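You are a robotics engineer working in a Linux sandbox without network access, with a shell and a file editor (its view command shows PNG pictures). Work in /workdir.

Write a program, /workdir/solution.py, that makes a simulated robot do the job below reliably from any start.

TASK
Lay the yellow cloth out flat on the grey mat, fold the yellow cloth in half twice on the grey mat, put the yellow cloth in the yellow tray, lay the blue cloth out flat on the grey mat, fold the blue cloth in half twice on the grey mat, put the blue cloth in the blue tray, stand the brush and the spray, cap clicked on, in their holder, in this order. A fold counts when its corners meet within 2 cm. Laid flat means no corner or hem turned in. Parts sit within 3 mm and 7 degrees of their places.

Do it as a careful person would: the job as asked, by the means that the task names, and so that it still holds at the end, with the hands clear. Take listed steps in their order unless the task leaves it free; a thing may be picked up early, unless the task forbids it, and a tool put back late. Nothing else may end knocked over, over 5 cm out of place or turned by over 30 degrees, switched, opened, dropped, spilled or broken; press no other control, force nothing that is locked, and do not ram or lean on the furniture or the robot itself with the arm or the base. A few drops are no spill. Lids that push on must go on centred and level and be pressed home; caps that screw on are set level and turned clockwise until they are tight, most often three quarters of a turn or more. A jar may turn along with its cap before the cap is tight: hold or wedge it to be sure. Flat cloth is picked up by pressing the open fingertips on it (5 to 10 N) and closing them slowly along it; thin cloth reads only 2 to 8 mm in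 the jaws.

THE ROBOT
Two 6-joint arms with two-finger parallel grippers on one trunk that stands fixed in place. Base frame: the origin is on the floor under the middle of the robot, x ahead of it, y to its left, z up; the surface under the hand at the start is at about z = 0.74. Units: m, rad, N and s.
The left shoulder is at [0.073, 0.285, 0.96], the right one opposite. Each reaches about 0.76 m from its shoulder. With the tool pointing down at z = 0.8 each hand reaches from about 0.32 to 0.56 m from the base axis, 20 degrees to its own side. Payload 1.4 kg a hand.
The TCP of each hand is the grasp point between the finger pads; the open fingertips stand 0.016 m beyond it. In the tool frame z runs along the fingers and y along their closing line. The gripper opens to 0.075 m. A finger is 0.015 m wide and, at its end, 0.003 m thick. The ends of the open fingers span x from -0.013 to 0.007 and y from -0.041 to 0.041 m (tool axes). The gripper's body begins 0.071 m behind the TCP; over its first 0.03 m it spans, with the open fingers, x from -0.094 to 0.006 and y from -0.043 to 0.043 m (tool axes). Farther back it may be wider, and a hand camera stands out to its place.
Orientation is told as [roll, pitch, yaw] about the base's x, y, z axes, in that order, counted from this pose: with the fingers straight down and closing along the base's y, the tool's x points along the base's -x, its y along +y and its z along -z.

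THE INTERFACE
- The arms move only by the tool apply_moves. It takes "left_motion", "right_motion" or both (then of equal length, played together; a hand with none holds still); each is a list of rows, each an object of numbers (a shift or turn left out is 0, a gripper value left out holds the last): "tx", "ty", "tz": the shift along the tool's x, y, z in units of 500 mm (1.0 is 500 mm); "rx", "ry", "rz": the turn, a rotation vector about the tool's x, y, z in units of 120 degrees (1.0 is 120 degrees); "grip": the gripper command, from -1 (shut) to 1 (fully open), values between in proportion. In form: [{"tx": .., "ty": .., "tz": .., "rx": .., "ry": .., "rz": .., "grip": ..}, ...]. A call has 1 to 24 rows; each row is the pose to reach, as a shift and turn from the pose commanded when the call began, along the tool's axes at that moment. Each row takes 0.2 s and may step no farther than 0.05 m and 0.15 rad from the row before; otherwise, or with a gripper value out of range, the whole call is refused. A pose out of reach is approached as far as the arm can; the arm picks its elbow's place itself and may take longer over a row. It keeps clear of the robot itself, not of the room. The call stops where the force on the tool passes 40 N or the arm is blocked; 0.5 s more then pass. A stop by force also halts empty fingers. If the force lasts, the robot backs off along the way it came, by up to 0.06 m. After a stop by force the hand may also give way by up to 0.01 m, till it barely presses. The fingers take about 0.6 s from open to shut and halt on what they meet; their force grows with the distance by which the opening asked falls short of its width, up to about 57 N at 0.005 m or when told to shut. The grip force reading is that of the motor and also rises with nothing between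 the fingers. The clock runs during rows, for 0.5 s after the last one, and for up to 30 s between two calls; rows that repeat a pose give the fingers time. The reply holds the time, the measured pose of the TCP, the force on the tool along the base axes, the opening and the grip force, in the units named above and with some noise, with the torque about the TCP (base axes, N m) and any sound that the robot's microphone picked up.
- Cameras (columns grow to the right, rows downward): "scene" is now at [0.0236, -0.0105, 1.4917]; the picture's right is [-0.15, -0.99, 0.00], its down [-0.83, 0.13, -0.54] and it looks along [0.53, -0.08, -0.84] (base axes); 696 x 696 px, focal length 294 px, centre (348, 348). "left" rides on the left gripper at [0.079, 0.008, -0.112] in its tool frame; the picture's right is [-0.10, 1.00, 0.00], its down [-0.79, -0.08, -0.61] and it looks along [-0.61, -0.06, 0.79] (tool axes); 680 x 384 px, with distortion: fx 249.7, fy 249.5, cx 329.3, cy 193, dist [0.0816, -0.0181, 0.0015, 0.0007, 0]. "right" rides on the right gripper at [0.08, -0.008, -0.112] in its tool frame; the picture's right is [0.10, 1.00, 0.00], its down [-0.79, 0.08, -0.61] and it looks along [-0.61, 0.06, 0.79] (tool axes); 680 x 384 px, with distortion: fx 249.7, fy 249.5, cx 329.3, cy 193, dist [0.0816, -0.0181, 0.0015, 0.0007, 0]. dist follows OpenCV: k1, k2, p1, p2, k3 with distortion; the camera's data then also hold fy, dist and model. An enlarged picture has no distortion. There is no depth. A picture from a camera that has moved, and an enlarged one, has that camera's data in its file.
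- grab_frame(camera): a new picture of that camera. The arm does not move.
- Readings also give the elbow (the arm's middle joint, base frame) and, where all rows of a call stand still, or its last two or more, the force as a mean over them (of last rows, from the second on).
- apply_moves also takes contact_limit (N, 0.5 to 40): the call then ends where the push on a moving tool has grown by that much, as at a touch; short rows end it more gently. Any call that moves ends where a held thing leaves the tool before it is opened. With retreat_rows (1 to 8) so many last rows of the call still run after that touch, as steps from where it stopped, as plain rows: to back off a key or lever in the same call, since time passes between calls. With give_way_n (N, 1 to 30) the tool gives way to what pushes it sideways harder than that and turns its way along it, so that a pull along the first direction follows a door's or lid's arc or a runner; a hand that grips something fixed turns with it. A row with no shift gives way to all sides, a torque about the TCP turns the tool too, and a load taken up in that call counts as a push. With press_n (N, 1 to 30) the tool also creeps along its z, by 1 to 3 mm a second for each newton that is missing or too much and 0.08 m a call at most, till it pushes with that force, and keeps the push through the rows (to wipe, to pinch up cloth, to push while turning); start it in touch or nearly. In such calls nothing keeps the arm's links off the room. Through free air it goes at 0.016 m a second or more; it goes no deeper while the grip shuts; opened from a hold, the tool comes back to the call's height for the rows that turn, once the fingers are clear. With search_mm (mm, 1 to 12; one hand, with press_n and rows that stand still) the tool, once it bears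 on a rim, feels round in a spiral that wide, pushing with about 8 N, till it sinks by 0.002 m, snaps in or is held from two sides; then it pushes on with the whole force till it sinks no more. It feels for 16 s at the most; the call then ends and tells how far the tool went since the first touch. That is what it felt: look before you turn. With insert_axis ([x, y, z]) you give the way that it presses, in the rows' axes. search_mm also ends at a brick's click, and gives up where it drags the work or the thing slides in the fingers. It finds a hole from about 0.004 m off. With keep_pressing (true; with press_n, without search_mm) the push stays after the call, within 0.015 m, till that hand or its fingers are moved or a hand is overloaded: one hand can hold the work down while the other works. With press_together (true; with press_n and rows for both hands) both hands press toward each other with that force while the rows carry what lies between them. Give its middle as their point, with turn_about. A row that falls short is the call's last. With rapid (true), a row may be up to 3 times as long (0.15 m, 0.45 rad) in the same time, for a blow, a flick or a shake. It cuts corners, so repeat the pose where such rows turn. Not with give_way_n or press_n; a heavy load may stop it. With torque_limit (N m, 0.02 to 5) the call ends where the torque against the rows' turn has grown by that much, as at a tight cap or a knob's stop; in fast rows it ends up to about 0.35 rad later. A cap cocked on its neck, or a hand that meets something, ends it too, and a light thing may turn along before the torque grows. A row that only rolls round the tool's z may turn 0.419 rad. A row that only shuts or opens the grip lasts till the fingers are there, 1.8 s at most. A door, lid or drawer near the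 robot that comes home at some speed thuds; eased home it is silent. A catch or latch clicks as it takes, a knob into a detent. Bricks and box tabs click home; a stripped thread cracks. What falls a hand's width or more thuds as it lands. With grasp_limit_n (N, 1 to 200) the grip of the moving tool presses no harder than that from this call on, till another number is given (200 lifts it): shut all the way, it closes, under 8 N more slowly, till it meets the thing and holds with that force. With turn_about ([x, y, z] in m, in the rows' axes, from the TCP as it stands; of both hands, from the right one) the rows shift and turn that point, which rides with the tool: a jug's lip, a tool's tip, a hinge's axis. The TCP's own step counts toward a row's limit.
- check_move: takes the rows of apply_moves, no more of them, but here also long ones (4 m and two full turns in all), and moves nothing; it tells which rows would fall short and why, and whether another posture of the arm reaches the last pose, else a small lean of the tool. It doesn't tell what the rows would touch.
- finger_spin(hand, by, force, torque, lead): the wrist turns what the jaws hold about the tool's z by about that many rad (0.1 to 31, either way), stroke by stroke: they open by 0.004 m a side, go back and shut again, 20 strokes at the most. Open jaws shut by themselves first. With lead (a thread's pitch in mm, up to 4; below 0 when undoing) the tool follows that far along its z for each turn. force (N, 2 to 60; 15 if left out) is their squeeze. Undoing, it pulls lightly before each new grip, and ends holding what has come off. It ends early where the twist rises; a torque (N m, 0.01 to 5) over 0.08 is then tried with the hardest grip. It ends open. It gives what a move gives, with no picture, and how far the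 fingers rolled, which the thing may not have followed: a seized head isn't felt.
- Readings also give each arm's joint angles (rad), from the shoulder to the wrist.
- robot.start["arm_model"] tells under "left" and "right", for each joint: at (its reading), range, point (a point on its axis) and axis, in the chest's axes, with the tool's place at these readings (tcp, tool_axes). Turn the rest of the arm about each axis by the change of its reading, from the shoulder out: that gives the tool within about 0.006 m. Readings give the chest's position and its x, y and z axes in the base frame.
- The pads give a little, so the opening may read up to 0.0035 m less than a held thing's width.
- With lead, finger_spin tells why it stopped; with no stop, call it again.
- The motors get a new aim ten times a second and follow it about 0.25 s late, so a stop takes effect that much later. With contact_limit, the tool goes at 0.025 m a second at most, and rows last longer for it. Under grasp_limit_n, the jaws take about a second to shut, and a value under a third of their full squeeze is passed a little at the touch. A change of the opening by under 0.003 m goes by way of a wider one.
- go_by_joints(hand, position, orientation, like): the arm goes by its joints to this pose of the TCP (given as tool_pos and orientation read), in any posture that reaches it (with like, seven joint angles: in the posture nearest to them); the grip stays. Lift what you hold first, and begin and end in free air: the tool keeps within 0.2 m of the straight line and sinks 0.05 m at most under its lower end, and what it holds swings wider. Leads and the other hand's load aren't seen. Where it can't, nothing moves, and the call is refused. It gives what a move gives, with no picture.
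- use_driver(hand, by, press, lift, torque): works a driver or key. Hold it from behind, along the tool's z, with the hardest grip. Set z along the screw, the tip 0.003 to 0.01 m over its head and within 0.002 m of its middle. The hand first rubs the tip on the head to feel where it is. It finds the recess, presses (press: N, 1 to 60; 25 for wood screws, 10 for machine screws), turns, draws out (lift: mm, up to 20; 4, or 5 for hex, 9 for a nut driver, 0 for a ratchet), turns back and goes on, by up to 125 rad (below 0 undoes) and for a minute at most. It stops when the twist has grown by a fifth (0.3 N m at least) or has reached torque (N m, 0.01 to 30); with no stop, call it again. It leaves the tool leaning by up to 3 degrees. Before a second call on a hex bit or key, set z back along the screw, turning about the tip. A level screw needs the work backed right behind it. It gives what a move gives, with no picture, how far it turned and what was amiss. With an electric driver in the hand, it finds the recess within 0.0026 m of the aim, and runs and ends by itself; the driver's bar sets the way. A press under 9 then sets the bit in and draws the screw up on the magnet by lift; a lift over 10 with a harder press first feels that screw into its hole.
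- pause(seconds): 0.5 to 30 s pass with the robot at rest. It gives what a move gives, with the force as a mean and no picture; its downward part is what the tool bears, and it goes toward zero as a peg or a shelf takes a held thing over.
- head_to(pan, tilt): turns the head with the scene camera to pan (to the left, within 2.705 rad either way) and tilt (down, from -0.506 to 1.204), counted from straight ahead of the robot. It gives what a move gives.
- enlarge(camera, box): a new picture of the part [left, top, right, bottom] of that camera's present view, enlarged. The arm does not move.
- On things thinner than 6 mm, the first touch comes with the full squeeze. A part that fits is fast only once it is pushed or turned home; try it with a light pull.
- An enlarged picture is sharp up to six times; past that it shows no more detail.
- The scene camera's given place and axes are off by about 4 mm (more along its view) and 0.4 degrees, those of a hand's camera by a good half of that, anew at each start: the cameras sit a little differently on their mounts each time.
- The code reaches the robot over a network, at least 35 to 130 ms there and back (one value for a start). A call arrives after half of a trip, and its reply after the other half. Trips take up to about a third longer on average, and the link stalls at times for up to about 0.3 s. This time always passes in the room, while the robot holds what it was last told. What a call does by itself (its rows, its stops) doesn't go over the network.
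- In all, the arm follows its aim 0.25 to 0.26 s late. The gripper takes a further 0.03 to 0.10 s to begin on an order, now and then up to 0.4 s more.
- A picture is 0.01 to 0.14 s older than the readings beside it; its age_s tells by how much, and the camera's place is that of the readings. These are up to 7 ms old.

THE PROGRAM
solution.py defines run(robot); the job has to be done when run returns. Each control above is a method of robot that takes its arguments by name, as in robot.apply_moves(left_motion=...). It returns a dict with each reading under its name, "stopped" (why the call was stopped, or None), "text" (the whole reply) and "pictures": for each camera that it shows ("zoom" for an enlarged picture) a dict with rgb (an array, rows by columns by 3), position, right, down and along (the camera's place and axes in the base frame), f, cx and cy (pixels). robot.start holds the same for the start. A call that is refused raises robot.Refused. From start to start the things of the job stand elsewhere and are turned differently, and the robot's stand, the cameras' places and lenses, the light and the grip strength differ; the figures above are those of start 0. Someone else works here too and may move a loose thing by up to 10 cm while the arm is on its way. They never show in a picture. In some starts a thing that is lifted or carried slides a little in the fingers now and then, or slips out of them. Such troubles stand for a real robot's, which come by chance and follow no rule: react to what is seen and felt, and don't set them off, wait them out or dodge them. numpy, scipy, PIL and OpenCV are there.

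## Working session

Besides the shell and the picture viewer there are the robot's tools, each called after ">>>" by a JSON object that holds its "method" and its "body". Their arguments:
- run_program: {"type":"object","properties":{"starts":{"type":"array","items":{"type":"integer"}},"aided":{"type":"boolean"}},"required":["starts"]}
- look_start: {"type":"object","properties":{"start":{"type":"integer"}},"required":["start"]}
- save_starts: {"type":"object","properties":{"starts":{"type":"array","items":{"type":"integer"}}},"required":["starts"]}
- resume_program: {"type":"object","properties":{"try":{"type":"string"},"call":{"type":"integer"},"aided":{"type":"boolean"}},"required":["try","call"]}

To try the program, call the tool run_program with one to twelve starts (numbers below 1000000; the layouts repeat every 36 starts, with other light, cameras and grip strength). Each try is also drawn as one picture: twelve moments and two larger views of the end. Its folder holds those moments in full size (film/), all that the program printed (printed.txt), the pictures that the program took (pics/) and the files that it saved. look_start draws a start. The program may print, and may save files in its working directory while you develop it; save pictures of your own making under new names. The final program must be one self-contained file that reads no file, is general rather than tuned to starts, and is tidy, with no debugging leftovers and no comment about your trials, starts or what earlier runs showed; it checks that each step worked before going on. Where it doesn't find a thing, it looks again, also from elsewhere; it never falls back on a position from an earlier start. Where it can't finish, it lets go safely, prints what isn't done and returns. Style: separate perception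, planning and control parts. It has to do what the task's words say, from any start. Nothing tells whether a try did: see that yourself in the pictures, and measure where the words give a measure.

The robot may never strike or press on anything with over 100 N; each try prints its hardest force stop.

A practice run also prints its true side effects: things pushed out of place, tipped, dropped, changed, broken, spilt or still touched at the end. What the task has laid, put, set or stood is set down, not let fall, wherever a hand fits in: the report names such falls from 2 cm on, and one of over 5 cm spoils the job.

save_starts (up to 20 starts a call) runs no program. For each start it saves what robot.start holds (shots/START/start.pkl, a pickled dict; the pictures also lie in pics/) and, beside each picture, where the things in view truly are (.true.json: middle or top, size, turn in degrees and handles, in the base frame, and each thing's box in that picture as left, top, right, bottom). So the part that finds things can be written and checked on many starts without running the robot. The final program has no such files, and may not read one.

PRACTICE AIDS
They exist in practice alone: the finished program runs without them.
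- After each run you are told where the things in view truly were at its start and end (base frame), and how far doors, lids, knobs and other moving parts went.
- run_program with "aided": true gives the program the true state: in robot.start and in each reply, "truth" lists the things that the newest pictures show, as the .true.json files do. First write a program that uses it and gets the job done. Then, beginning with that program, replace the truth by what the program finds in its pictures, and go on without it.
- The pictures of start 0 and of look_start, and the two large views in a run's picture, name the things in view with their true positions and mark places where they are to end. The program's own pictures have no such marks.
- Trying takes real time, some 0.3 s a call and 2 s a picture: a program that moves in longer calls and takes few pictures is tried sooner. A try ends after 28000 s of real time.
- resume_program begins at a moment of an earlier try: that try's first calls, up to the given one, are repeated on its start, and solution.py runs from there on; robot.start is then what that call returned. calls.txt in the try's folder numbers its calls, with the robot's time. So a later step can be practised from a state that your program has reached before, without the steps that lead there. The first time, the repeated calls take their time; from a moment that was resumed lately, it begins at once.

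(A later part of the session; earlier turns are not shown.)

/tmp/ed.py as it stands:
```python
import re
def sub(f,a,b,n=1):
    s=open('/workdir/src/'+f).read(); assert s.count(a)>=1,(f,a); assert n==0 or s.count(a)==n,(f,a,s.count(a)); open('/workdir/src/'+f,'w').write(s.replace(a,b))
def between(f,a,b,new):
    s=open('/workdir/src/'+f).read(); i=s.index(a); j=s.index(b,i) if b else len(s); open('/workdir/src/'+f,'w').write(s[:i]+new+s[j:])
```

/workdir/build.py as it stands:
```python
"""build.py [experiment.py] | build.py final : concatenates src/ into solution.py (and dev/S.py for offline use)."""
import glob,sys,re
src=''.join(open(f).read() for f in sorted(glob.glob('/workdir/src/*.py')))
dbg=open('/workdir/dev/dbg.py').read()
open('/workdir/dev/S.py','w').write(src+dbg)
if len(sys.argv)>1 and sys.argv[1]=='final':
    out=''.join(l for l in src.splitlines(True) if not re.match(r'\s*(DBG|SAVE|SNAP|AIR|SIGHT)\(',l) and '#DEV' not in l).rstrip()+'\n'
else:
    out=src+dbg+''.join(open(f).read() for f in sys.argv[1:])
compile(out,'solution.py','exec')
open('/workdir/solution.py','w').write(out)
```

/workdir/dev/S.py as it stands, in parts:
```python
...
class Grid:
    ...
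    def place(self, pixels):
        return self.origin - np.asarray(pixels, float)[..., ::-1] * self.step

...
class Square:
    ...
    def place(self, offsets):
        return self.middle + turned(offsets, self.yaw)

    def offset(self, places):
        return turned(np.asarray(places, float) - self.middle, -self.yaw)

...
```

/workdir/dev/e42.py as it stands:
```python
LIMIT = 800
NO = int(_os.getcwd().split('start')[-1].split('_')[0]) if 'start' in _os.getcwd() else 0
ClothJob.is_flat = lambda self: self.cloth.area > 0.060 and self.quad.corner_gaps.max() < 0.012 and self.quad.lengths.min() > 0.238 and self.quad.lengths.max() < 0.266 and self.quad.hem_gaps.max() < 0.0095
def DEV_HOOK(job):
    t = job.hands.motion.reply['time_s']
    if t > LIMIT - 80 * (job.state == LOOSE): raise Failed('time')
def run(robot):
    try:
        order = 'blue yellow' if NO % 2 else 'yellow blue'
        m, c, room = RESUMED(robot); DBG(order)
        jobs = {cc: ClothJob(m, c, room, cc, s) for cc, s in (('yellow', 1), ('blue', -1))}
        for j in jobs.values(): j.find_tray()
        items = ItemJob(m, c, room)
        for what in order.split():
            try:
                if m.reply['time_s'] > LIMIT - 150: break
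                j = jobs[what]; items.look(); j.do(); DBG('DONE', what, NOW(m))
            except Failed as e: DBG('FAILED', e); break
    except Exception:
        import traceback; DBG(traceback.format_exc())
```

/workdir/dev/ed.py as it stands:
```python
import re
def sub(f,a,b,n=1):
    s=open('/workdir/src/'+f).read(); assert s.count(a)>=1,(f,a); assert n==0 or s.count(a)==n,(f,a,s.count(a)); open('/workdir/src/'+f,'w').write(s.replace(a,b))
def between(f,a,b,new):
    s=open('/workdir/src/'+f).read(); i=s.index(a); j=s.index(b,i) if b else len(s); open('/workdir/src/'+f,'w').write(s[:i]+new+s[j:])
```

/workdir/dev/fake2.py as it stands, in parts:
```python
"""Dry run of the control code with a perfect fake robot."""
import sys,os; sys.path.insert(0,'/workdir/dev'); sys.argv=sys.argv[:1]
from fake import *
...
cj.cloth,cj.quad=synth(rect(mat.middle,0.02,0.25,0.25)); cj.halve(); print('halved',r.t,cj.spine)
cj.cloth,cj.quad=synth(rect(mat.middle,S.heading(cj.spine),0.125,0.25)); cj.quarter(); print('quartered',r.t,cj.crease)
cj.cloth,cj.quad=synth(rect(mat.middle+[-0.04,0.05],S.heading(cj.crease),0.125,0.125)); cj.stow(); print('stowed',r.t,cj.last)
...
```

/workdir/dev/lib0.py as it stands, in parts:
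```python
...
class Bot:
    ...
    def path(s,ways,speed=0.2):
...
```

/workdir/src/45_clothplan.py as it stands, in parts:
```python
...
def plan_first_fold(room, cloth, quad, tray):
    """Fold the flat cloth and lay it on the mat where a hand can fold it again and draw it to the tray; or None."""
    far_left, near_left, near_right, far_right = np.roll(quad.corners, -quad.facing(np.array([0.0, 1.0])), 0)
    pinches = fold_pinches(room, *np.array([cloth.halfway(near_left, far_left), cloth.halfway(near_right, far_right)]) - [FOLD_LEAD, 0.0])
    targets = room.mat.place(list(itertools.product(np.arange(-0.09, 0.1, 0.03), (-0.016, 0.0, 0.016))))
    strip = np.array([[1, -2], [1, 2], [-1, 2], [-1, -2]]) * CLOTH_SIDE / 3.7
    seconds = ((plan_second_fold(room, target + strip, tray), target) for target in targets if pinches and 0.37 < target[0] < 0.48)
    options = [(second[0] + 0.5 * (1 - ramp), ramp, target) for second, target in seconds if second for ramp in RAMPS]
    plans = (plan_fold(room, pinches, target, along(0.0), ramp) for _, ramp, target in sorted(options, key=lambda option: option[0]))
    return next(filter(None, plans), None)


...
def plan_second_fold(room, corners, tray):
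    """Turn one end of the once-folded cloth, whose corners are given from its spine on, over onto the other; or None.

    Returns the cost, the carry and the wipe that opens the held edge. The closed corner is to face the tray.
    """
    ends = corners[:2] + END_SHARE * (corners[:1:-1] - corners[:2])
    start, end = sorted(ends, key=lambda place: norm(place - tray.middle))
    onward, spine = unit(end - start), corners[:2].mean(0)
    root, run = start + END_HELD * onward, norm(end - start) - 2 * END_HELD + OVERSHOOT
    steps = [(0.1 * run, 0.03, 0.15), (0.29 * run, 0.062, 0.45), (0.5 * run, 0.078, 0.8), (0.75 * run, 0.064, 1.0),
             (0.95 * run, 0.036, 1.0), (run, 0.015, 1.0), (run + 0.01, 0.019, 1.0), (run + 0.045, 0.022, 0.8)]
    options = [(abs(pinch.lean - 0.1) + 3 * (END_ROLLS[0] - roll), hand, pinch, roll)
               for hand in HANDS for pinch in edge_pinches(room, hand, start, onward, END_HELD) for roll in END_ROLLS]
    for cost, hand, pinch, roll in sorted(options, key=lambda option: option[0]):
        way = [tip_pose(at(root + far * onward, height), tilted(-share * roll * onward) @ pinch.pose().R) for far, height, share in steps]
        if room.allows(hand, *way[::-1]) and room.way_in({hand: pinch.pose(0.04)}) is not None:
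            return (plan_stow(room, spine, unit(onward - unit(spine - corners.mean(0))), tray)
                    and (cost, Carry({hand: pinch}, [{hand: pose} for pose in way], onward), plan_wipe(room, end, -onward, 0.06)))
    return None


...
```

```bash
cd /workdir; for n in 135 146 148 159 138; do echo == $n; awk '/^ fold2/{p=1} /^SEEN .* over/{p=0} p' runs/074_start$n/log.txt | cut -c1-110 | sed 's/ t=.*//' ; done
```

```text
== 135
 fold2 92.0 {'left': ([0.436, -0.01], 0.2)} True
 landed 10.0 l [ 0.433 -0.008] z=1.2 tilt=3.3 w=49.7 g=0 F=[-3.  4. 13.]
 closed l [0.437 0.001] z=1.0 tilt=0.0 w=1.8 g=58 F=[ 1. -5. 13.]
 carried l [0.42  0.215] z=15.6 tilt=-38.8 w=1.8 g=59 F=[-4. -2.  3.]
 carried l [0.418 0.224] z=17.9 tilt=-39.4 w=17.9 g=0 F=[ 2. -1. -3.]
 carried l [0.42 0.26] z=20.0 tilt=-32.4 w=17.9 g=0 F=[ 3.  1. -2.]
 fold2 91.0 {'left': ([0.429, -0.003], 0.1)} True
 landed 10.0 l [ 0.429 -0.003] z=1.2 tilt=2.7 w=49.5 g=0 F=[ 8. -5. 10.]
 closed l [0.43  0.012] z=0.6 tilt=0.9 w=4.9 g=13 F=[ 2. -5. 12.]
 squeezed l [0.431 0.013] z=0.4 tilt=0.9 w=3.3 g=55 F=[-0. -3. 12.]
 carried l [0.418 0.216] z=16.1 tilt=-38.8 w=3.1 g=54 F=[-2. -1.  1.]
 carried l [0.418 0.224] z=18.2 tilt=-39.4 w=18.0 g=0 F=[-1. -0. -2.]
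 carried l [0.417 0.258] z=18.7 tilt=-32.4 w=18.0 g=0 F=[ 0. -1. -4.]
 fold2 -89.0 {'left': ([0.43, 0.252], 0.6)} True
 landed 10.0 l [0.419 0.253] z=-0.1 tilt=-2.1 w=49.6 g=0 F=[-1. -1. 11.]
 closed l [0.425 0.228] z=0.6 tilt=-1.5 w=2.1 g=60 F=[0. 1. 8.]
 carried l [0.433 0.032] z=15.2 tilt=31.7 w=2.0 g=60 F=[-4.  7.  2.]
 carried l [0.433 0.024] z=17.2 tilt=32.4 w=18.3 g=0 F=[-6. 11.  1.]
 carried l [ 0.435 -0.012] z=17.1 tilt=26.1 w=18.3 g=0 F=[-7. 10.  1.]
== 146
 fold2 -90.0 {'left': ([0.423, 0.252], 0.6)} True
 landed 10.0 l [0.415 0.253] z=0.7 tilt=-2.4 w=50.3 g=0 F=[-1. -1.  8.]
 closed l [0.419 0.227] z=1.0 tilt=-1.5 w=1.6 g=55 F=[-1.  3. 10.]
 carried l [0.42  0.034] z=12.5 tilt=39.0 w=1.5 g=54 F=[-4.  8.  2.]
 carried l [0.422 0.023] z=19.9 tilt=38.8 w=17.8 g=0 F=[0. 2. 2.]
 carried l [ 0.419 -0.008] z=12.5 tilt=32.8 w=17.8 g=0 F=[ 1. -3. -3.]
 fold2 -92.0 {'left': ([0.423, 0.255], 0.5)} True
 landed 10.0 l [0.413 0.257] z=0.7 tilt=-2.4 w=50.1 g=0 F=[ 3. -1.  6.]
 closed l [0.414 0.231] z=0.9 tilt=-1.1 w=3.6 g=7 F=[-4.  3.  9.]
 squeezed l [0.414 0.231] z=0.9 tilt=-1.1 w=3.6 g=6 F=[-3.  4.  8.]
 carried l [0.408 0.039] z=15.6 tilt=38.9 w=2.0 g=55 F=[-4.  8.  2.]
 carried l [0.407 0.029] z=20.4 tilt=39.2 w=17.8 g=0 F=[-4.  9.  1.]
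 carried l [ 0.405 -0.005] z=14.3 tilt=32.4 w=17.8 g=0 F=[ 3. -4. -3.]
== 148
 fold2 -90.0 {'right': ([0.431, 0.051], 0.3)} True
 landed 10.0 r [0.429 0.05 ] z=-0.5 tilt=-2.6 w=49.7 g=0 F=[-5. -4. 13.]
 closed r [0.432 0.038] z=-0.4 tilt=-0.3 w=4.9 g=9 F=[ 2.  6. 12.]
 squeezed r [0.432 0.038] z=-0.5 tilt=-0.3 w=4.9 g=10 F=[ 1.  4. 13.]
 carried r [ 0.431 -0.167] z=16.3 tilt=39.3 w=2.1 g=54 F=[-4.  1.  4.]
 carried r [ 0.428 -0.177] z=16.5 tilt=39.1 w=18.2 g=0 F=[-1.  1. -1.]
 carried r [ 0.428 -0.211] z=16.0 tilt=32.3 w=18.2 g=0 F=[ 2.  0. -3.]
 fold2 -92.0 {'right': ([0.437, 0.054], 0.3)} True
 landed 10.0 r [0.435 0.054] z=0.2 tilt=-2.9 w=50.1 g=0 F=[ 0. -1. 11.]
 closed r [0.437 0.037] z=-0.4 tilt=-1.1 w=5.7 g=6 F=[ 1.  4. 13.]
 squeezed r [0.437 0.037] z=-0.5 tilt=-1.1 w=5.7 g=7 F=[ 1.  4. 13.]
 carried r [ 0.422 -0.17 ] z=13.6 tilt=38.6 w=2.9 g=54 F=[-5.  1.  2.]
 carried r [ 0.419 -0.178] z=15.5 tilt=38.9 w=17.9 g=0 F=[-1.  1. -3.]
 carried r [ 0.419 -0.213] z=17.1 tilt=31.9 w=17.9 g=0 F=[ 0.  0. -3.]
 fold2 92.0 {'left': ([0.434, -0.124], 0.7)} True
 landed 10.0 l [ 0.43  -0.122] z=1.2 tilt=2.6 w=50.2 g=0 F=[ 3. -5.  9.]
 closed l [ 0.434 -0.103] z=0.5 tilt=0.6 w=4.2 g=11 F=[ 1. -5.  7.]
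 squeezed l [ 0.434 -0.103] z=0.4 tilt=0.6 w=4.2 g=11 F=[ 2. -5.  8.]
 carried l [0.42  0.097] z=10.4 tilt=-32.4 w=3.8 g=6 F=[ 1. -2.  3.]
 carried l [0.42  0.106] z=14.4 tilt=-32.2 w=17.6 g=0 F=[ 3. -1. -5.]
 carried l [0.418 0.141] z=14.1 tilt=-25.8 w=17.6 g=0 F=[ 1. -0. -3.]
== 159
 fold2 91.0 {'left': ([0.435, 0.018], 0.1)} True
   ! 170 apply_moves stopped in row 3 (left hand): the force on the tool passed its limit at 40 N (the reading
 landed 10.0 l [0.435 0.018] z=3.0 tilt=2.4 w=50.4 g=0 F=[ 2. -2.  0.]
 closed l [0.436 0.036] z=1.6 tilt=0.7 w=4.5 g=6 F=[ 3. -5. 11.]
 squeezed l [0.435 0.036] z=1.5 tilt=0.7 w=4.5 g=6 F=[ 2. -4. 10.]
 carried l [0.43  0.238] z=12.7 tilt=-38.6 w=2.3 g=50 F=[-2. -1.  1.]
 carried l [0.429 0.246] z=17.1 tilt=-39.0 w=18.3 g=0 F=[-1. -1. -2.]
 carried l [0.428 0.28 ] z=17.3 tilt=-32.2 w=18.3 g=0 F=[-1. -1. -2.]
 fold2 90.0 {'left': ([0.431, 0.019], 0.1)} True
 landed 10.0 l [0.43  0.021] z=1.5 tilt=2.5 w=50.1 g=0 F=[ 2. -1. 14.]
 closed l [0.431 0.034] z=1.0 tilt=0.2 w=8.2 g=48 F=[-1. -3. 14.]
 landed 13.0 l [0.431 0.02 ] z=1.2 tilt=2.9 w=49.5 g=0 F=[ 3. -1. 15.]
 closed l [0.43  0.035] z=0.7 tilt=0.7 w=5.7 g=9 F=[ 1. -4. 16.]
 squeezed l [0.43  0.035] z=0.7 tilt=0.7 w=5.6 g=9 F=[ 1. -4. 17.]
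 carried l [0.43  0.242] z=14.4 tilt=-38.5 w=1.8 g=50 F=[-4. -2.  3.]
 carried l [0.428 0.25 ] z=18.6 tilt=-39.0 w=17.8 g=0 F=[-6. -3.  2.]
 carried l [0.428 0.284] z=16.6 tilt=-32.1 w=17.8 g=0 F=[-0. -2. -2.]
 fold2 89.0 {'left': ([0.432, 0.022], 0.1)} True
 landed 10.0 l [0.432 0.022] z=1.9 tilt=2.7 w=50.1 g=0 F=[-4.  4.  9.]
 closed l [0.434 0.039] z=1.5 tilt=0.9 w=5.4 g=11 F=[ 3. -5.  9.]
 squeezed l [0.434 0.039] z=1.5 tilt=0.9 w=5.4 g=11 F=[ 3. -4. 11.]
 carried l [0.433 0.242] z=9.6 tilt=-38.8 w=5.1 g=10 F=[-0.  1.  0.]
 carried l [0.433 0.25 ] z=14.4 tilt=-39.1 w=17.9 g=0 F=[ 3.  1. -3.]
 carried l [0.434 0.285] z=13.4 tilt=-32.3 w=17.9 g=0 F=[-2. -2. -0.]
== 138
 fold2 -89.0 {'right': ([0.418, 0.096], 0.4)} True
 landed 10.0 r [0.416 0.094] z=1.6 tilt=-2.7 w=49.9 g=0 F=[ 3.  4. 12.]
 closed r [0.419 0.081] z=1.2 tilt=-0.9 w=4.9 g=14 F=[ 1.  4. 12.]
 squeezed r [0.419 0.08 ] z=1.2 tilt=-0.8 w=4.9 g=13 F=[ 0.  5. 13.]
 carried r [ 0.419 -0.121] z=14.0 tilt=38.9 w=4.0 g=11 F=[0. 0. 2.]
 carried r [ 0.418 -0.13 ] z=14.8 tilt=39.1 w=18.1 g=0 F=[ 0.  1. -3.]
 carried r [ 0.42  -0.165] z=16.3 tilt=32.3 w=18.1 g=0 F=[-2.  0. -2.]
 fold2 90.0 {'left': ([0.421, -0.076], 0.4)} True
 landed 10.0 l [ 0.418 -0.073] z=0.4 tilt=3.2 w=50.2 g=0 F=[-6.  7. 14.]
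 closed l [ 0.421 -0.061] z=0.0 tilt=1.4 w=4.5 g=13 F=[-0. -5. 13.]
 squeezed l [ 0.421 -0.061] z=0.0 tilt=1.4 w=4.5 g=13 F=[-0. -5. 13.]
 carried l [0.42  0.142] z=12.4 tilt=-39.1 w=3.9 g=10 F=[-2. -0.  3.]
 carried l [0.42  0.152] z=15.6 tilt=-39.1 w=17.4 g=0 F=[ 3. -1. -3.]
 carried l [0.42  0.186] z=16.0 tilt=-32.0 w=17.4 g=0 F=[-2. -1. -2.]
```

```bash
cd /workdir; cat > /tmp/ed1.py <<'EOF'
import sys; sys.path.insert(0,'/workdir/dev')
from ed import *
sub('45_clothplan.py','''    targets = room.mat.place(list(itertools.product(np.arange(-0.09, 0.1, 0.03), (-0.016, 0.0, 0.016))))
''','''    trayward = np.sign(room.mat.offset(tray.middle)[1]) * np.array([-0.018, 0.0, 0.028])
    targets = room.mat.place(list(itertools.product(np.arange(-0.09, 0.1, 0.03), trayward)))
''')
sub('45_clothplan.py','(run + 0.045, 0.022, 0.8)]','(run + 0.045, 0.024, 0.8)]')
EOF
python3 /tmp/ed1.py; python3 build.py dev/e42.py; sed -i 's/cj.quarter(); print/cj.even_pile=lambda: None; cj.quarter(); print/' dev/fake2.py; python3 dev/fake2.py 2>&1 | tail -5
```

```text
{Kind(name='brush', colour='brown', radius=0.011, coloured=0.048, height=0.094, grip_height=0.043): Body(kind=Kind(name='brush', colour='brown', radius=0.011, coloured=0.048, height=0.094, grip_height=0.043), foot=array([ 0.476 , -0.3821,  0.743 ]), axis=array([0., 0., 1.])), Kind(name='spray', colour='teal', radius=0.016, coloured=0.062, height=0.095, grip_height=0.047): Body(kind=Kind(name='spray', colour='teal', radius=0.016, coloured=0.062, height=0.095, grip_height=0.047), foot=array([ 0.4275, -0.3817,  0.743 ]), axis=array([0., 0., 1.])), Kind(name='cap', colour='black', radius=0.0114, coloured=0.028, height=0.028, grip_height=0.022): Body(kind=Kind(name='cap', colour='black', radius=0.0114, coloured=0.028, height=0.028,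 grip_height=0.022), foot=array([ 0.4275, -0.3817,  0.809 ]), axis=array([0., 0., 1.]))}
halved 99.40000000000005 [1. 0.]
quartered 133.20000000000007 [-0.  1.]
stowed 151.70000000000005 stowed
True False False True 191.5999999999999
```

>>> {"method": "run_program", "body": {"starts": [160,162,163,164,165,166,167,171,175,184,194,185]}}

```text
start 160: the program ran to its end; ended at 737 s after 495 calls; force stops 1, the hardest at 40 N; side effects: none; picture: runs/077_start160/film.png
truly, at the start (base frame, m): yellow cloth middle [0.402, 0.423, 0.753]; grey mat top [0.483, 0.11, 0.74], turned -90.0 degrees; yellow tray top [0.623, 0.382, 0.744], turned -90.0 degrees; blue cloth middle [0.405, -0.171, 0.757]; blue tray top [0.623, -0.162, 0.744], turned -90.0 degrees; screen spray middle [0.34, -0.292, 0.786], turned 80.0 degrees; dust brush middle [0.614, -0.431, 0.787], turned 140.0 degrees; spray cap middle [0.327, -0.354, 0.754], turned 39.0 degrees; parcel box right front ear middle [0.347, -0.601, 0.741], turned to -0.0 degrees (shut 90.0, open 0.0); parcel box inner wall middle [0.468, -0.548, 0.741], turned to -0.0 degrees (shut 90.0, open 0.0); parcel box wall top middle [0.468, -0.575, 0.741], turned to -0.0 degrees (shut 90.0, open 0.0); parcel box right side middle [0.347, -0.693, 0.741], turned to 0.0 degrees (shut 90.0, open 0.0); parcel box front wall middle [0.468, -0.603, 0.741], turned to -0.0 degrees (shut 90.0, open 0.0); mended phone middle [0.518, -0.465, 0.748], turned -174.0 degrees; parcel box middle [0.468, -0.693, 0.741], turned -180.0 degrees; parcel box right back ear middle [0.348, -0.784, 0.741], turned to 0.0 degrees (shut 90.0, open 0.0)
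truly, at the end (base frame, m): yellow cloth middle [0.456, 0.105, 0.742]; grey mat top [0.483, 0.11, 0.74], turned -90.0 degrees; yellow tray top [0.623, 0.382, 0.744], turned -90.0 degrees; blue cloth middle [0.404, -0.172, 0.756]; blue tray top [0.623, -0.162, 0.744], turned -90.0 degrees; screen spray middle [0.34, -0.292, 0.786], turned 80.0 degrees; dust brush middle [0.614, -0.431, 0.787], turned 140.0 degrees; spray cap middle [0.327, -0.354, 0.754], turned 39.0 degrees
truly, parts that move: parcel box right front ear turns from 90 (shut) to 0 (open) degrees: -0 at the start, -0 to -0 on the way, -0 at the end; parcel box inner wall turns from 90 (shut) to 0 (open) degrees: -0 at the start, -0 to -0 on the way, -0 at the end; parcel box wall top turns from 90 (shut) to 0 (open) degrees: -0 at the start, -0 to -0 on the way, -0 at the end; parcel box right side turns from 90 (shut) to 0 (open) degrees: 0 at the start, 0 to 0 on the way, 0 at the end; parcel box front wall turns from 90 (shut) to 0 (open) degrees: -0 at the start, -0 to -0 on the way, -0 at the end; parcel box right back ear turns from 90 (shut) to 0 (open) degrees: 0 at the start, 0 to 0 on the way, 0 at the end

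start 162: the program ran to its end; ended at 744 s after 550 calls; force stops 0; side effects: none; picture: runs/077_start162/film.png
truly, at the start (base frame, m): yellow cloth middle [0.354, 0.324, 0.754]; grey mat top [0.433, 0.06, 0.74], turned -90.0 degrees; yellow tray top [0.573, 0.332, 0.744], turned -90.0 degrees; blue cloth middle [0.4, -0.241, 0.752]; blue tray top [0.573, -0.212, 0.744], turned -90.0 degrees; screen spray middle [0.338, -0.423, 0.786], turned -16.0 degrees; dust brush middle [0.292, -0.349, 0.787], turned 158.0 degrees; spray cap middle [0.269, -0.402, 0.754], turned 160.0 degrees; blue tray middle [0.573, -0.212, 0.75], turned -90.0 degrees; mended phone middle [0.468, -0.515, 0.748], turned -174.0 degrees
truly, at the end (base frame, m): yellow cloth middle [0.571, 0.33, 0.748]; grey mat top [0.433, 0.06, 0.74], turned -90.0 degrees; yellow tray top [0.573, 0.332, 0.744], turned -90.0 degrees; blue cloth middle [0.431, 0.037, 0.742]; blue tray top [0.573, -0.212, 0.744], turned -90.0 degrees; screen spray middle [0.338, -0.423, 0.786], turned -16.0 degrees; dust brush middle [0.292, -0.349, 0.787], turned 158.0 degrees; spray cap middle [0.269, -0.402, 0.754], turned 160.0 degrees
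truly, parts that move: parcel box inner wall turns from 90 (shut) to 0 (open) degrees: -0 at the start, -0 to -0 on the way, -0 at the end; parcel box wall top turns from 90 (shut) to 0 (open) degrees: -0 at the start, -0 to -0 on the way, -0 at the end; parcel box front wall turns from 90 (shut) to 0 (open) degrees: -0 at the start, -0 to -0 on the way, -0 at the end; parcel box left front ear turns from 90 (shut) to 0 (open) degrees: -0 at the start, -0 to -0 on the way, -0 at the end; parcel box right front ear turns from 90 (shut) to 0 (open) degrees: -0 at the start, -0 to -0 on the way, -0 at the end

start 163: the program ran to its end; ended at 769 s after 522 calls; force stops 0; side effects: none; picture: runs/077_start163/film.png
truly, at the start (base frame, m): yellow cloth middle [0.419, 0.328, 0.753]; grey mat top [0.483, 0.06, 0.74], turned -90.0 degrees; yellow tray top [0.623, 0.332, 0.744], turned -90.0 degrees; blue cloth middle [0.45, -0.241, 0.752]; blue tray top [0.623, -0.212, 0.744], turned -90.0 degrees; screen spray middle [0.357, -0.418, 0.786], turned 149.0 degrees; dust brush middle [0.384, -0.338, 0.787], turned -142.0 degrees; spray cap middle [0.327, -0.477, 0.754], turned -48.0 degrees; blue tray middle [0.623, -0.212, 0.75], turned -90.0 degrees
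truly, at the end (base frame, m): yellow cloth middle [0.39, -0.003, 0.744]; grey mat top [0.483, 0.06, 0.74], turned -90.0 degrees; yellow tray top [0.623, 0.332, 0.744], turned -90.0 degrees; blue cloth middle [0.613, -0.214, 0.748]; blue tray top [0.623, -0.212, 0.744], turned -90.0 degrees; screen spray middle [0.357, -0.418, 0.786], turned 149.0 degrees; dust brush middle [0.384, -0.338, 0.787], turned -142.0 degrees; spray cap middle [0.327, -0.477, 0.754], turned -48.0 degrees
truly, parts that move: parcel box inner wall turns from 90 (shut) to 0 (open) degrees: -0 at the start, -0 to -0 on the way, -0 at the end; parcel box wall top turns from 90 (shut) to 0 (open) degrees: -0 at the start, -0 to -0 on the way, -0 at the end; parcel box front wall turns from 90 (shut) to 0 (open) degrees: -0 at the start, -0 to -0 on the way, -0 at the end; parcel box left front ear turns from 90 (shut) to 0 (open) degrees: -0 at the start, -0 to -0 on the way, -0 at the end; parcel box right front ear turns from 90 (shut) to 0 (open) degrees: -0 at the start, -0 to -0 on the way, -0 at the end

start 164: the program ran to its end; ended at 397 s after 296 calls; force stops 0; side effects: none; picture: runs/077_start164/film.png
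truly, at the start (base frame, m): yellow cloth middle [0.342, 0.362, 0.754]; grey mat top [0.433, 0.06, 0.74], turned -90.0 degrees; yellow tray top [0.573, 0.332, 0.744], turned -90.0 degrees; blue cloth middle [0.4, -0.241, 0.752]; blue tray top [0.573, -0.212, 0.744], turned -90.0 degrees; screen spray middle [0.277, -0.451, 0.786], turned 22.0 degrees; dust brush middle [0.486, -0.442, 0.787], turned -42.0 degrees; spray cap middle [0.334, -0.324, 0.754], turned -141.0 degrees; blue tray middle [0.573, -0.212, 0.75], turned -90.0 degrees; mended phone middle [0.468, -0.515, 0.748], turned -174.0 degrees; parcel box inner wall middle [0.418, -0.598, 0.741], turned to -0.0 degrees (shut 90.0, open 0.0)
truly, at the end (base frame, m): yellow cloth middle [0.587, 0.326, 0.748]; grey mat top [0.433, 0.06, 0.74], turned -90.0 degrees; yellow tray top [0.573, 0.332, 0.744], turned -90.0 degrees; blue cloth middle [0.573, -0.197, 0.748]; blue tray top [0.573, -0.212, 0.744], turned -90.0 degrees; screen spray middle [0.277, -0.451, 0.786], turned 22.0 degrees; dust brush middle [0.486, -0.442, 0.787], turned -42.0 degrees; spray cap middle [0.334, -0.324, 0.754], turned -141.0 degrees
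truly, parts that move: parcel box inner wall turns from 90 (shut) to 0 (open) degrees: -0 at the start, -0 to -0 on the way, -0 at the end; parcel box wall top turns from 90 (shut) to 0 (open) degrees: -0 at the start, -0 to -0 on the way, -0 at the end; parcel box front wall turns from 90 (shut) to 0 (open) degrees: -0 at the start, -0 to -0 on the way, -0 at the end; parcel box left front ear turns from 90 (shut) to 0 (open) degrees: -0 at the start, -0 to -0 on the way, -0 at the end; parcel box right front ear turns from 90 (shut) to 0 (open) degrees: -0 at the start, -0 to -0 on the way, -0 at the end

start 165: the program ran to its end; ended at 771 s after 559 calls; force stops 0; side effects: none; picture: runs/077_start165/film.png
truly, at the start (base frame, m): yellow cloth middle [0.362, 0.428, 0.755]; grey mat top [0.433, 0.11, 0.74], turned -90.0 degrees; yellow tray top [0.573, 0.382, 0.744], turned -90.0 degrees; blue cloth middle [0.334, -0.16, 0.753]; blue tray top [0.573, -0.162, 0.744], turned -90.0 degrees; screen spray middle [0.304, -0.408, 0.786], turned 77.0 degrees; dust brush middle [0.32, -0.254, 0.787], turned -80.0 degrees; spray cap middle [0.268, -0.342, 0.754], turned 71.0 degrees; blue tray middle [0.573, -0.162, 0.75], turned -90.0 degrees; mended phone middle [0.468, -0.465, 0.748], turned -174.0 degrees; parcel box inner wall middle [0.418, -0.548, 0.741], turned to -0.0 degrees (shut 90.0, open 0.0); yellow tray middle [0.573, 0.382, 0.75], turned -90.0 degrees
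truly, at the end (base frame, m): yellow cloth middle [0.403, 0.133, 0.742]; grey mat top [0.433, 0.11, 0.74], turned -90.0 degrees; yellow tray top [0.573, 0.382, 0.744], turned -90.0 degrees; blue cloth middle [0.574, -0.179, 0.749]; blue tray top [0.573, -0.162, 0.744], turned -90.0 degrees; screen spray middle [0.304, -0.408, 0.786], turned 77.0 degrees; dust brush middle [0.32, -0.254, 0.787], turned -80.0 degrees; spray cap middle [0.268, -0.342, 0.754], turned 71.0 degrees; mended phone middle [0.468, -0.465, 0.748], turned -174.0 degrees
truly, parts that move: parcel box inner wall turns from 90 (shut) to 0 (open) degrees: -0 at the start, -0 to -0 on the way, -0 at the end; parcel box wall top turns from 90 (shut) to 0 (open) degrees: -0 at the start, -0 to -0 on the way, -0 at the end; parcel box left front ear turns from 90 (shut) to 0 (open) degrees: -0 at the start, -0 to -0 on the way, -0 at the end; parcel box front wall turns from 90 (shut) to 0 (open) degrees: -0 at the start, -0 to -0 on the way, -0 at the end

start 166: the program ran to its end; ended at 755 s after 530 calls; force stops 3, the hardest at 46 N; side effects: none; picture: runs/077_start166/film.png
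truly, at the start (base frame, m): yellow cloth middle [0.352, 0.311, 0.753]; grey mat top [0.433, 0.01, 0.74], turned -90.0 degrees; yellow tray top [0.573, 0.282, 0.744], turned -90.0 degrees; blue cloth middle [0.331, -0.28, 0.752]; blue tray top [0.573, -0.262, 0.744], turned -90.0 degrees; screen spray middle [0.303, -0.497, 0.786], turned -67.0 degrees; dust brush middle [0.297, -0.365, 0.787], turned 25.0 degrees; spray cap middle [0.336, -0.438, 0.754], turned -127.0 degrees; blue tray middle [0.573, -0.262, 0.75], turned -90.0 degrees; mended phone middle [0.468, -0.565, 0.748], turned -174.0 degrees
truly, at the end (base frame, m): yellow cloth middle [0.561, 0.293, 0.747]; grey mat top [0.433, 0.01, 0.74], turned -90.0 degrees; yellow tray top [0.573, 0.282, 0.744], turned -90.0 degrees; blue cloth middle [0.445, -0.014, 0.747]; blue tray top [0.573, -0.262, 0.744], turned -90.0 degrees; screen spray middle [0.303, -0.497, 0.786], turned -67.0 degrees; dust brush middle [0.297, -0.365, 0.787], turned 25.0 degrees; spray cap middle [0.336, -0.438, 0.754], turned -127.0 degrees
truly, parts that move: parcel box inner wall turns from 90 (shut) to 0 (open) degrees: -0 at the start, -0 to -0 on the way, -0 at the end; parcel box wall top turns from 90 (shut) to 0 (open) degrees: -0 at the start, -0 to -0 on the way, -0 at the end; parcel box front wall turns from 90 (shut) to 0 (open) degrees: -0 at the start, -0 to -0 on the way, -0 at the end; parcel box left front ear turns from 90 (shut) to 0 (open) degrees: -0 at the start, -0 to -0 on the way, -0 at the end; parcel box right front ear turns from 90 (shut) to 0 (open) degrees: -0 at the start, -0 to -0 on the way, -0 at the end

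start 167: the program ran to its end; ended at 737 s after 535 calls; force stops 0; side effects: none; picture: runs/077_start167/film.png
truly, at the start (base frame, m): yellow cloth middle [0.463, 0.255, 0.753]; grey mat top [0.533, 0.01, 0.74], turned -90.0 degrees; yellow tray top [0.673, 0.282, 0.744], turned -90.0 degrees; blue cloth middle [0.457, -0.269, 0.754]; blue tray top [0.673, -0.262, 0.744], turned -90.0 degrees; screen spray middle [0.423, -0.392, 0.786], turned -87.0 degrees; dust brush middle [0.468, -0.47, 0.787], turned -86.0 degrees; spray cap middle [0.385, -0.496, 0.754], turned -22.0 degrees; blue tray middle [0.673, -0.262, 0.75], turned -90.0 degrees
truly, at the end (base frame, m): yellow cloth middle [0.446, 0.145, 0.747]; grey mat top [0.533, 0.01, 0.74], turned -90.0 degrees; yellow tray top [0.673, 0.282, 0.744], turned -90.0 degrees; blue cloth middle [0.535, 0.008, 0.744]; blue tray top [0.673, -0.262, 0.744], turned -90.0 degrees; screen spray middle [0.423, -0.392, 0.786], turned -87.0 degrees; dust brush middle [0.468, -0.47, 0.787], turned -86.0 degrees; spray cap middle [0.385, -0.496, 0.754], turned -22.0 degrees
truly, parts that move: parcel box inner wall turns from 90 (shut) to 0 (open) degrees: -0 at the start, -0 to -0 on the way, -0 at the end

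start 171: the program ran to its end; ended at 726 s after 522 calls; force stops 1, the hardest at 40 N; side effects: none; picture: runs/077_start171/film.png
truly, at the start (base frame, m): yellow cloth middle [0.452, 0.345, 0.757]; grey mat top [0.533, 0.11, 0.74], turned -90.0 degrees; blue cloth middle [0.448, -0.173, 0.752]; blue tray top [0.673, -0.162, 0.744], turned -90.0 degrees; screen spray middle [0.525, -0.374, 0.786], turned 171.0 degrees; dust brush middle [0.43, -0.332, 0.787], turned 100.0 degrees; spray cap middle [0.386, -0.426, 0.754], turned 109.0 degrees; parcel box right front ear middle [0.397, -0.601, 0.741], turned to -0.0 degrees (shut 90.0, open 0.0); parcel box right side middle [0.397, -0.693, 0.741], turned to 0.0 degrees (shut 90.0, open 0.0); parcel box inner wall middle [0.518, -0.548, 0.741], turned to -0.0 degrees (shut 90.0, open 0.0); parcel box wall top middle [0.518, -0.575, 0.741], turned to -0.0 degrees (shut 90.0, open 0.0); parcel box front wall middle [0.518, -0.603, 0.741], turned to -0.0 degrees (shut 90.0, open 0.0); mended phone middle [0.568, -0.465, 0.748], turned -174.0 degrees; parcel box right back ear middle [0.398, -0.784, 0.741], turned to 0.0 degrees (shut 90.0, open 0.0); parcel box middle [0.518, -0.693, 0.741], turned -180.0 degrees
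truly, at the end (base frame, m): yellow cloth middle [0.495, 0.12, 0.742]; grey mat top [0.533, 0.11, 0.74], turned -90.0 degrees; yellow tray top [0.673, 0.382, 0.744], turned -90.0 degrees; blue cloth middle [0.677, -0.159, 0.748]; blue tray top [0.673, -0.162, 0.744], turned -90.0 degrees; screen spray middle [0.525, -0.374, 0.786], turned 171.0 degrees; dust brush middle [0.43, -0.332, 0.787], turned 100.0 degrees; spray cap middle [0.386, -0.426, 0.754], turned 109.0 degrees
truly, parts that move: parcel box right front ear turns from 90 (shut) to 0 (open) degrees: -0 at the start, -0 to -0 on the way, -0 at the end; parcel box right side turns from 90 (shut) to 0 (open) degrees: 0 at the start, 0 to 0 on the way, 0 at the end; parcel box inner wall turns from 90 (shut) to 0 (open) degrees: -0 at the start, -0 to -0 on the way, -0 at the end; parcel box wall top turns from 90 (shut) to 0 (open) degrees: -0 at the start, -0 to -0 on the way, -0 at the end; parcel box front wall turns from 90 (shut) to 0 (open) degrees: -0 at the start, -0 to -0 on the way, -0 at the end; parcel box right back ear turns from 90 (shut) to 0 (open) degrees: 0 at the start, 0 to 0 on the way, 0 at the end; parcel box left front ear turns from 90 (shut) to 0 (open) degrees: -0 at the start, -0 to -0 on the way, -0 at the end

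start 175: the program ran to its end; ended at 743 s after 522 calls; force stops 0; side effects: none; picture: runs/077_start175/film.png
truly, at the start (base frame, m): yellow cloth middle [0.403, 0.427, 0.752]; grey mat top [0.483, 0.16, 0.74], turned -90.0 degrees; yellow tray top [0.623, 0.432, 0.744], turned -90.0 degrees; blue cloth middle [0.409, -0.154, 0.756]; blue tray top [0.623, -0.112, 0.744], turned -90.0 degrees; screen spray middle [0.39, -0.304, 0.786], turned 123.0 degrees; dust brush middle [0.332, -0.339, 0.787], turned -149.0 degrees; spray cap middle [0.379, -0.418, 0.754], turned -40.0 degrees; parcel box right front ear middle [0.347, -0.551, 0.741], turned to -0.0 degrees (shut 90.0, open 0.0); parcel box right side middle [0.347, -0.643, 0.741], turned to 0.0 degrees (shut 90.0, open 0.0); parcel box inner wall middle [0.468, -0.498, 0.741], turned to -0.0 degrees (shut 90.0, open 0.0); parcel box wall top middle [0.468, -0.525, 0.741], turned to -0.0 degrees (shut 90.0, open 0.0); parcel box front wall middle [0.468, -0.553, 0.741], turned to -0.0 degrees (shut 90.0, open 0.0); mended phone middle [0.518, -0.415, 0.748], turned -174.0 degrees; parcel box middle [0.468, -0.643, 0.741], turned -180.0 degrees; parcel box right back ear middle [0.348, -0.734, 0.741], turned to 0.0 degrees (shut 90.0, open 0.0)
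truly, at the end (base frame, m): yellow cloth middle [0.477, 0.148, 0.742]; grey mat top [0.483, 0.16, 0.74], turned -90.0 degrees; yellow tray top [0.623, 0.432, 0.744], turned -90.0 degrees; blue cloth middle [0.615, -0.121, 0.747]; blue tray top [0.623, -0.112, 0.744], turned -90.0 degrees; screen spray middle [0.39, -0.304, 0.786], turned 123.0 degrees; dust brush middle [0.332, -0.339, 0.787], turned -149.0 degrees; spray cap middle [0.379, -0.418, 0.754], turned -40.0 degrees; mended phone middle [0.518, -0.415, 0.748], turned -174.0 degrees
truly, parts that move: parcel box right front ear turns from 90 (shut) to 0 (open) degrees: -0 at the start, -0 to -0 on the way, -0 at the end; parcel box right side turns from 90 (shut) to 0 (open) degrees: 0 at the start, 0 to 0 on the way, 0 at the end; parcel box inner wall turns from 90 (shut) to 0 (open) degrees: -0 at the start, -0 to -0 on the way, -0 at the end; parcel box wall top turns from 90 (shut) to 0 (open) degrees: -0 at the start, -0 to -0 on the way, -0 at the end; parcel box front wall turns from 90 (shut) to 0 (open) degrees: -0 at the start, -0 to -0 on the way, -0 at the end; parcel box right back ear turns from 90 (shut) to 0 (open) degrees: 0 at the start, 0 to 0 on the way, 0 at the end; parcel box left front ear turns from 90 (shut) to 0 (open) degrees: -0 at the start, -0 to -0 on the way, -0 at the end

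start 184: the program ran to its end; ended at 759 s after 515 calls; force stops 0; side effects: none; picture: runs/077_start184/film.png
truly, at the start (base frame, m): yellow cloth middle [0.454, 0.262, 0.754]; grey mat top [0.533, -0.04, 0.74], turned -90.0 degrees; yellow tray top [0.673, 0.232, 0.744], turned -90.0 degrees; blue cloth middle [0.45, -0.328, 0.751]; blue tray top [0.673, -0.312, 0.744], turned -90.0 degrees; screen spray middle [0.432, -0.619, 0.786], turned -109.0 degrees; dust brush middle [0.378, -0.438, 0.787], turned 124.0 degrees; spray cap middle [0.496, -0.549, 0.754], turned 158.0 degrees; parcel box right front ear middle [0.397, -0.751, 0.741], turned to -0.0 degrees (shut 90.0, open 0.0); parcel box inner wall middle [0.518, -0.698, 0.741], turned to -0.0 degrees (shut 90.0, open 0.0); mended phone middle [0.568, -0.615, 0.748], turned -174.0 degrees; parcel box wall top middle [0.518, -0.725, 0.741], turned to -0.0 degrees (shut 90.0, open 0.0); parcel box right side middle [0.397, -0.843, 0.741], turned to 0.0 degrees (shut 90.0, open 0.0)
truly, at the end (base frame, m): yellow cloth middle [0.51, -0.01, 0.746]; grey mat top [0.533, -0.04, 0.74], turned -90.0 degrees; yellow tray top [0.673, 0.232, 0.744], turned -90.0 degrees; blue cloth middle [0.45, -0.328, 0.751]; blue tray top [0.673, -0.312, 0.744], turned -90.0 degrees; screen spray middle [0.432, -0.619, 0.786], turned -109.0 degrees; dust brush middle [0.378, -0.438, 0.787], turned 124.0 degrees; spray cap middle [0.496, -0.549, 0.754], turned 158.0 degrees
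truly, parts that move: parcel box right front ear turns from 90 (shut) to 0 (open) degrees: -0 at the start, -0 to -0 on the way, -0 at the end; parcel box inner wall turns from 90 (shut) to 0 (open) degrees: -0 at the start, -0 to -0 on the way, -0 at the end; parcel box wall top turns from 90 (shut) to 0 (open) degrees: -0 at the start, -0 to -0 on the way, -0 at the end; parcel box right side turns from 90 (shut) to 0 (open) degrees: 0 at the start, 0 to 0 on the way, 0 at the end

start 194: the program ran to its end; ended at 440 s after 310 calls; force stops 0; side effects: none; picture: runs/077_start194/film.png
truly, at the start (base frame, m): yellow cloth middle [0.393, 0.193, 0.755]; grey mat top [0.483, -0.04, 0.74], turned -90.0 degrees; yellow tray top [0.623, 0.232, 0.744], turned -90.0 degrees; blue cloth middle [0.402, -0.343, 0.759]; blue tray top [0.623, -0.312, 0.744], turned -90.0 degrees; screen spray middle [0.317, -0.538, 0.786], turned 133.0 degrees; dust brush middle [0.368, -0.482, 0.787], turned 178.0 degrees; spray cap middle [0.322, -0.45, 0.754], turned 148.0 degrees; parcel box right front ear middle [0.347, -0.751, 0.741], turned to -0.0 degrees (shut 90.0, open 0.0); parcel box inner wall middle [0.468, -0.698, 0.741], turned to -0.0 degrees (shut 90.0, open 0.0); mended phone middle [0.518, -0.615, 0.748], turned -174.0 degrees; parcel box wall top middle [0.468, -0.725, 0.741], turned to -0.0 degrees (shut 90.0, open 0.0); parcel box right side middle [0.347, -0.843, 0.741], turned to 0.0 degrees (shut 90.0, open 0.0); parcel box front wall middle [0.468, -0.753, 0.741], turned to -0.0 degrees (shut 90.0, open 0.0)
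truly, at the end (base frame, m): yellow cloth middle [0.628, 0.232, 0.747]; grey mat top [0.483, -0.04, 0.74], turned -90.0 degrees; yellow tray top [0.623, 0.232, 0.744], turned -90.0 degrees; blue cloth middle [0.629, -0.318, 0.748]; blue tray top [0.623, -0.312, 0.744], turned -90.0 degrees; screen spray middle [0.317, -0.538, 0.786], turned 133.0 degrees; dust brush middle [0.368, -0.482, 0.787], turned 178.0 degrees; spray cap middle [0.322, -0.45, 0.754], turned 148.0 degrees
truly, parts that move: parcel box right front ear turns from 90 (shut) to 0 (open) degrees: -0 at the start, -0 to -0 on the way, -0 at the end; parcel box inner wall turns from 90 (shut) to 0 (open) degrees: -0 at the start, -0 to -0 on the way, -0 at the end; parcel box wall top turns from 90 (shut) to 0 (open) degrees: -0 at the start, -0 to -0 on the way, -0 at the end; parcel box right side turns from 90 (shut) to 0 (open) degrees: 0 at the start, 0 to 0 on the way, 0 at the end; parcel box front wall turns from 90 (shut) to 0 (open) degrees: -0 at the start, -0 to -0 on the way, -0 at the end; parcel box left front ear turns from 90 (shut) to 0 (open) degrees: -0 at the start, -0 to -0 on the way, -0 at the end

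start 185: the program ran to its end; ended at 745 s after 495 calls; force stops 0; side effects: none; picture: runs/077_start185/film.png
truly, at the start (base frame, m): yellow cloth middle [0.307, 0.305, 0.754]; grey mat top [0.383, 0.01, 0.74], turned -90.0 degrees; yellow tray top [0.523, 0.282, 0.744], turned -90.0 degrees; blue cloth middle [0.35, -0.291, 0.752]; blue tray top [0.523, -0.262, 0.744], turned -90.0 degrees; screen spray middle [0.231, -0.522, 0.786], turned 78.0 degrees; dust brush middle [0.297, -0.468, 0.787], turned 169.0 degrees; spray cap middle [0.254, -0.343, 0.754], turned -115.0 degrees; blue tray middle [0.523, -0.262, 0.75], turned -90.0 degrees; mended phone middle [0.418, -0.565, 0.748], turned -174.0 degrees; yellow tray middle [0.523, 0.282, 0.75], turned -90.0 degrees; parcel box inner wall middle [0.368, -0.648, 0.741], turned to -0.0 degrees (shut 90.0, open 0.0); parcel box wall top middle [0.368, -0.675, 0.741], turned to -0.0 degrees (shut 90.0, open 0.0)
truly, at the end (base frame, m): yellow cloth middle [0.307, 0.305, 0.754]; grey mat top [0.383, 0.01, 0.74], turned -90.0 degrees; yellow tray top [0.523, 0.282, 0.744], turned -90.0 degrees; blue cloth middle [0.394, -0.019, 0.743]; blue tray top [0.523, -0.262, 0.744], turned -90.0 degrees; screen spray middle [0.231, -0.522, 0.786], turned 78.0 degrees; dust brush middle [0.297, -0.468, 0.787], turned 169.0 degrees; spray cap middle [0.254, -0.343, 0.754], turned -115.0 degrees; yellow tray middle [0.523, 0.282, 0.75], turned -90.0 degrees; blue tray middle [0.523, -0.262, 0.75], turned -90.0 degrees
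truly, parts that move: parcel box inner wall turns from 90 (shut) to 0 (open) degrees: -0 at the start, -0 to -0 on the way, -0 at the end; parcel box wall top turns from 90 (shut) to 0 (open) degrees: -0 at the start, -0 to -0 on the way, -0 at the end; parcel box front wall turns from 90 (shut) to 0 (open) degrees: -0 at the start, -0 to -0 on the way, -0 at the end; parcel box left front ear turns from 90 (shut) to 0 (open) degrees: -0 at the start, -0 to -0 on the way, -0 at the end; parcel box right front ear turns from 90 (shut) to 0 (open) degrees: -0 at the start, -0 to -0 on the way, -0 at the end
```

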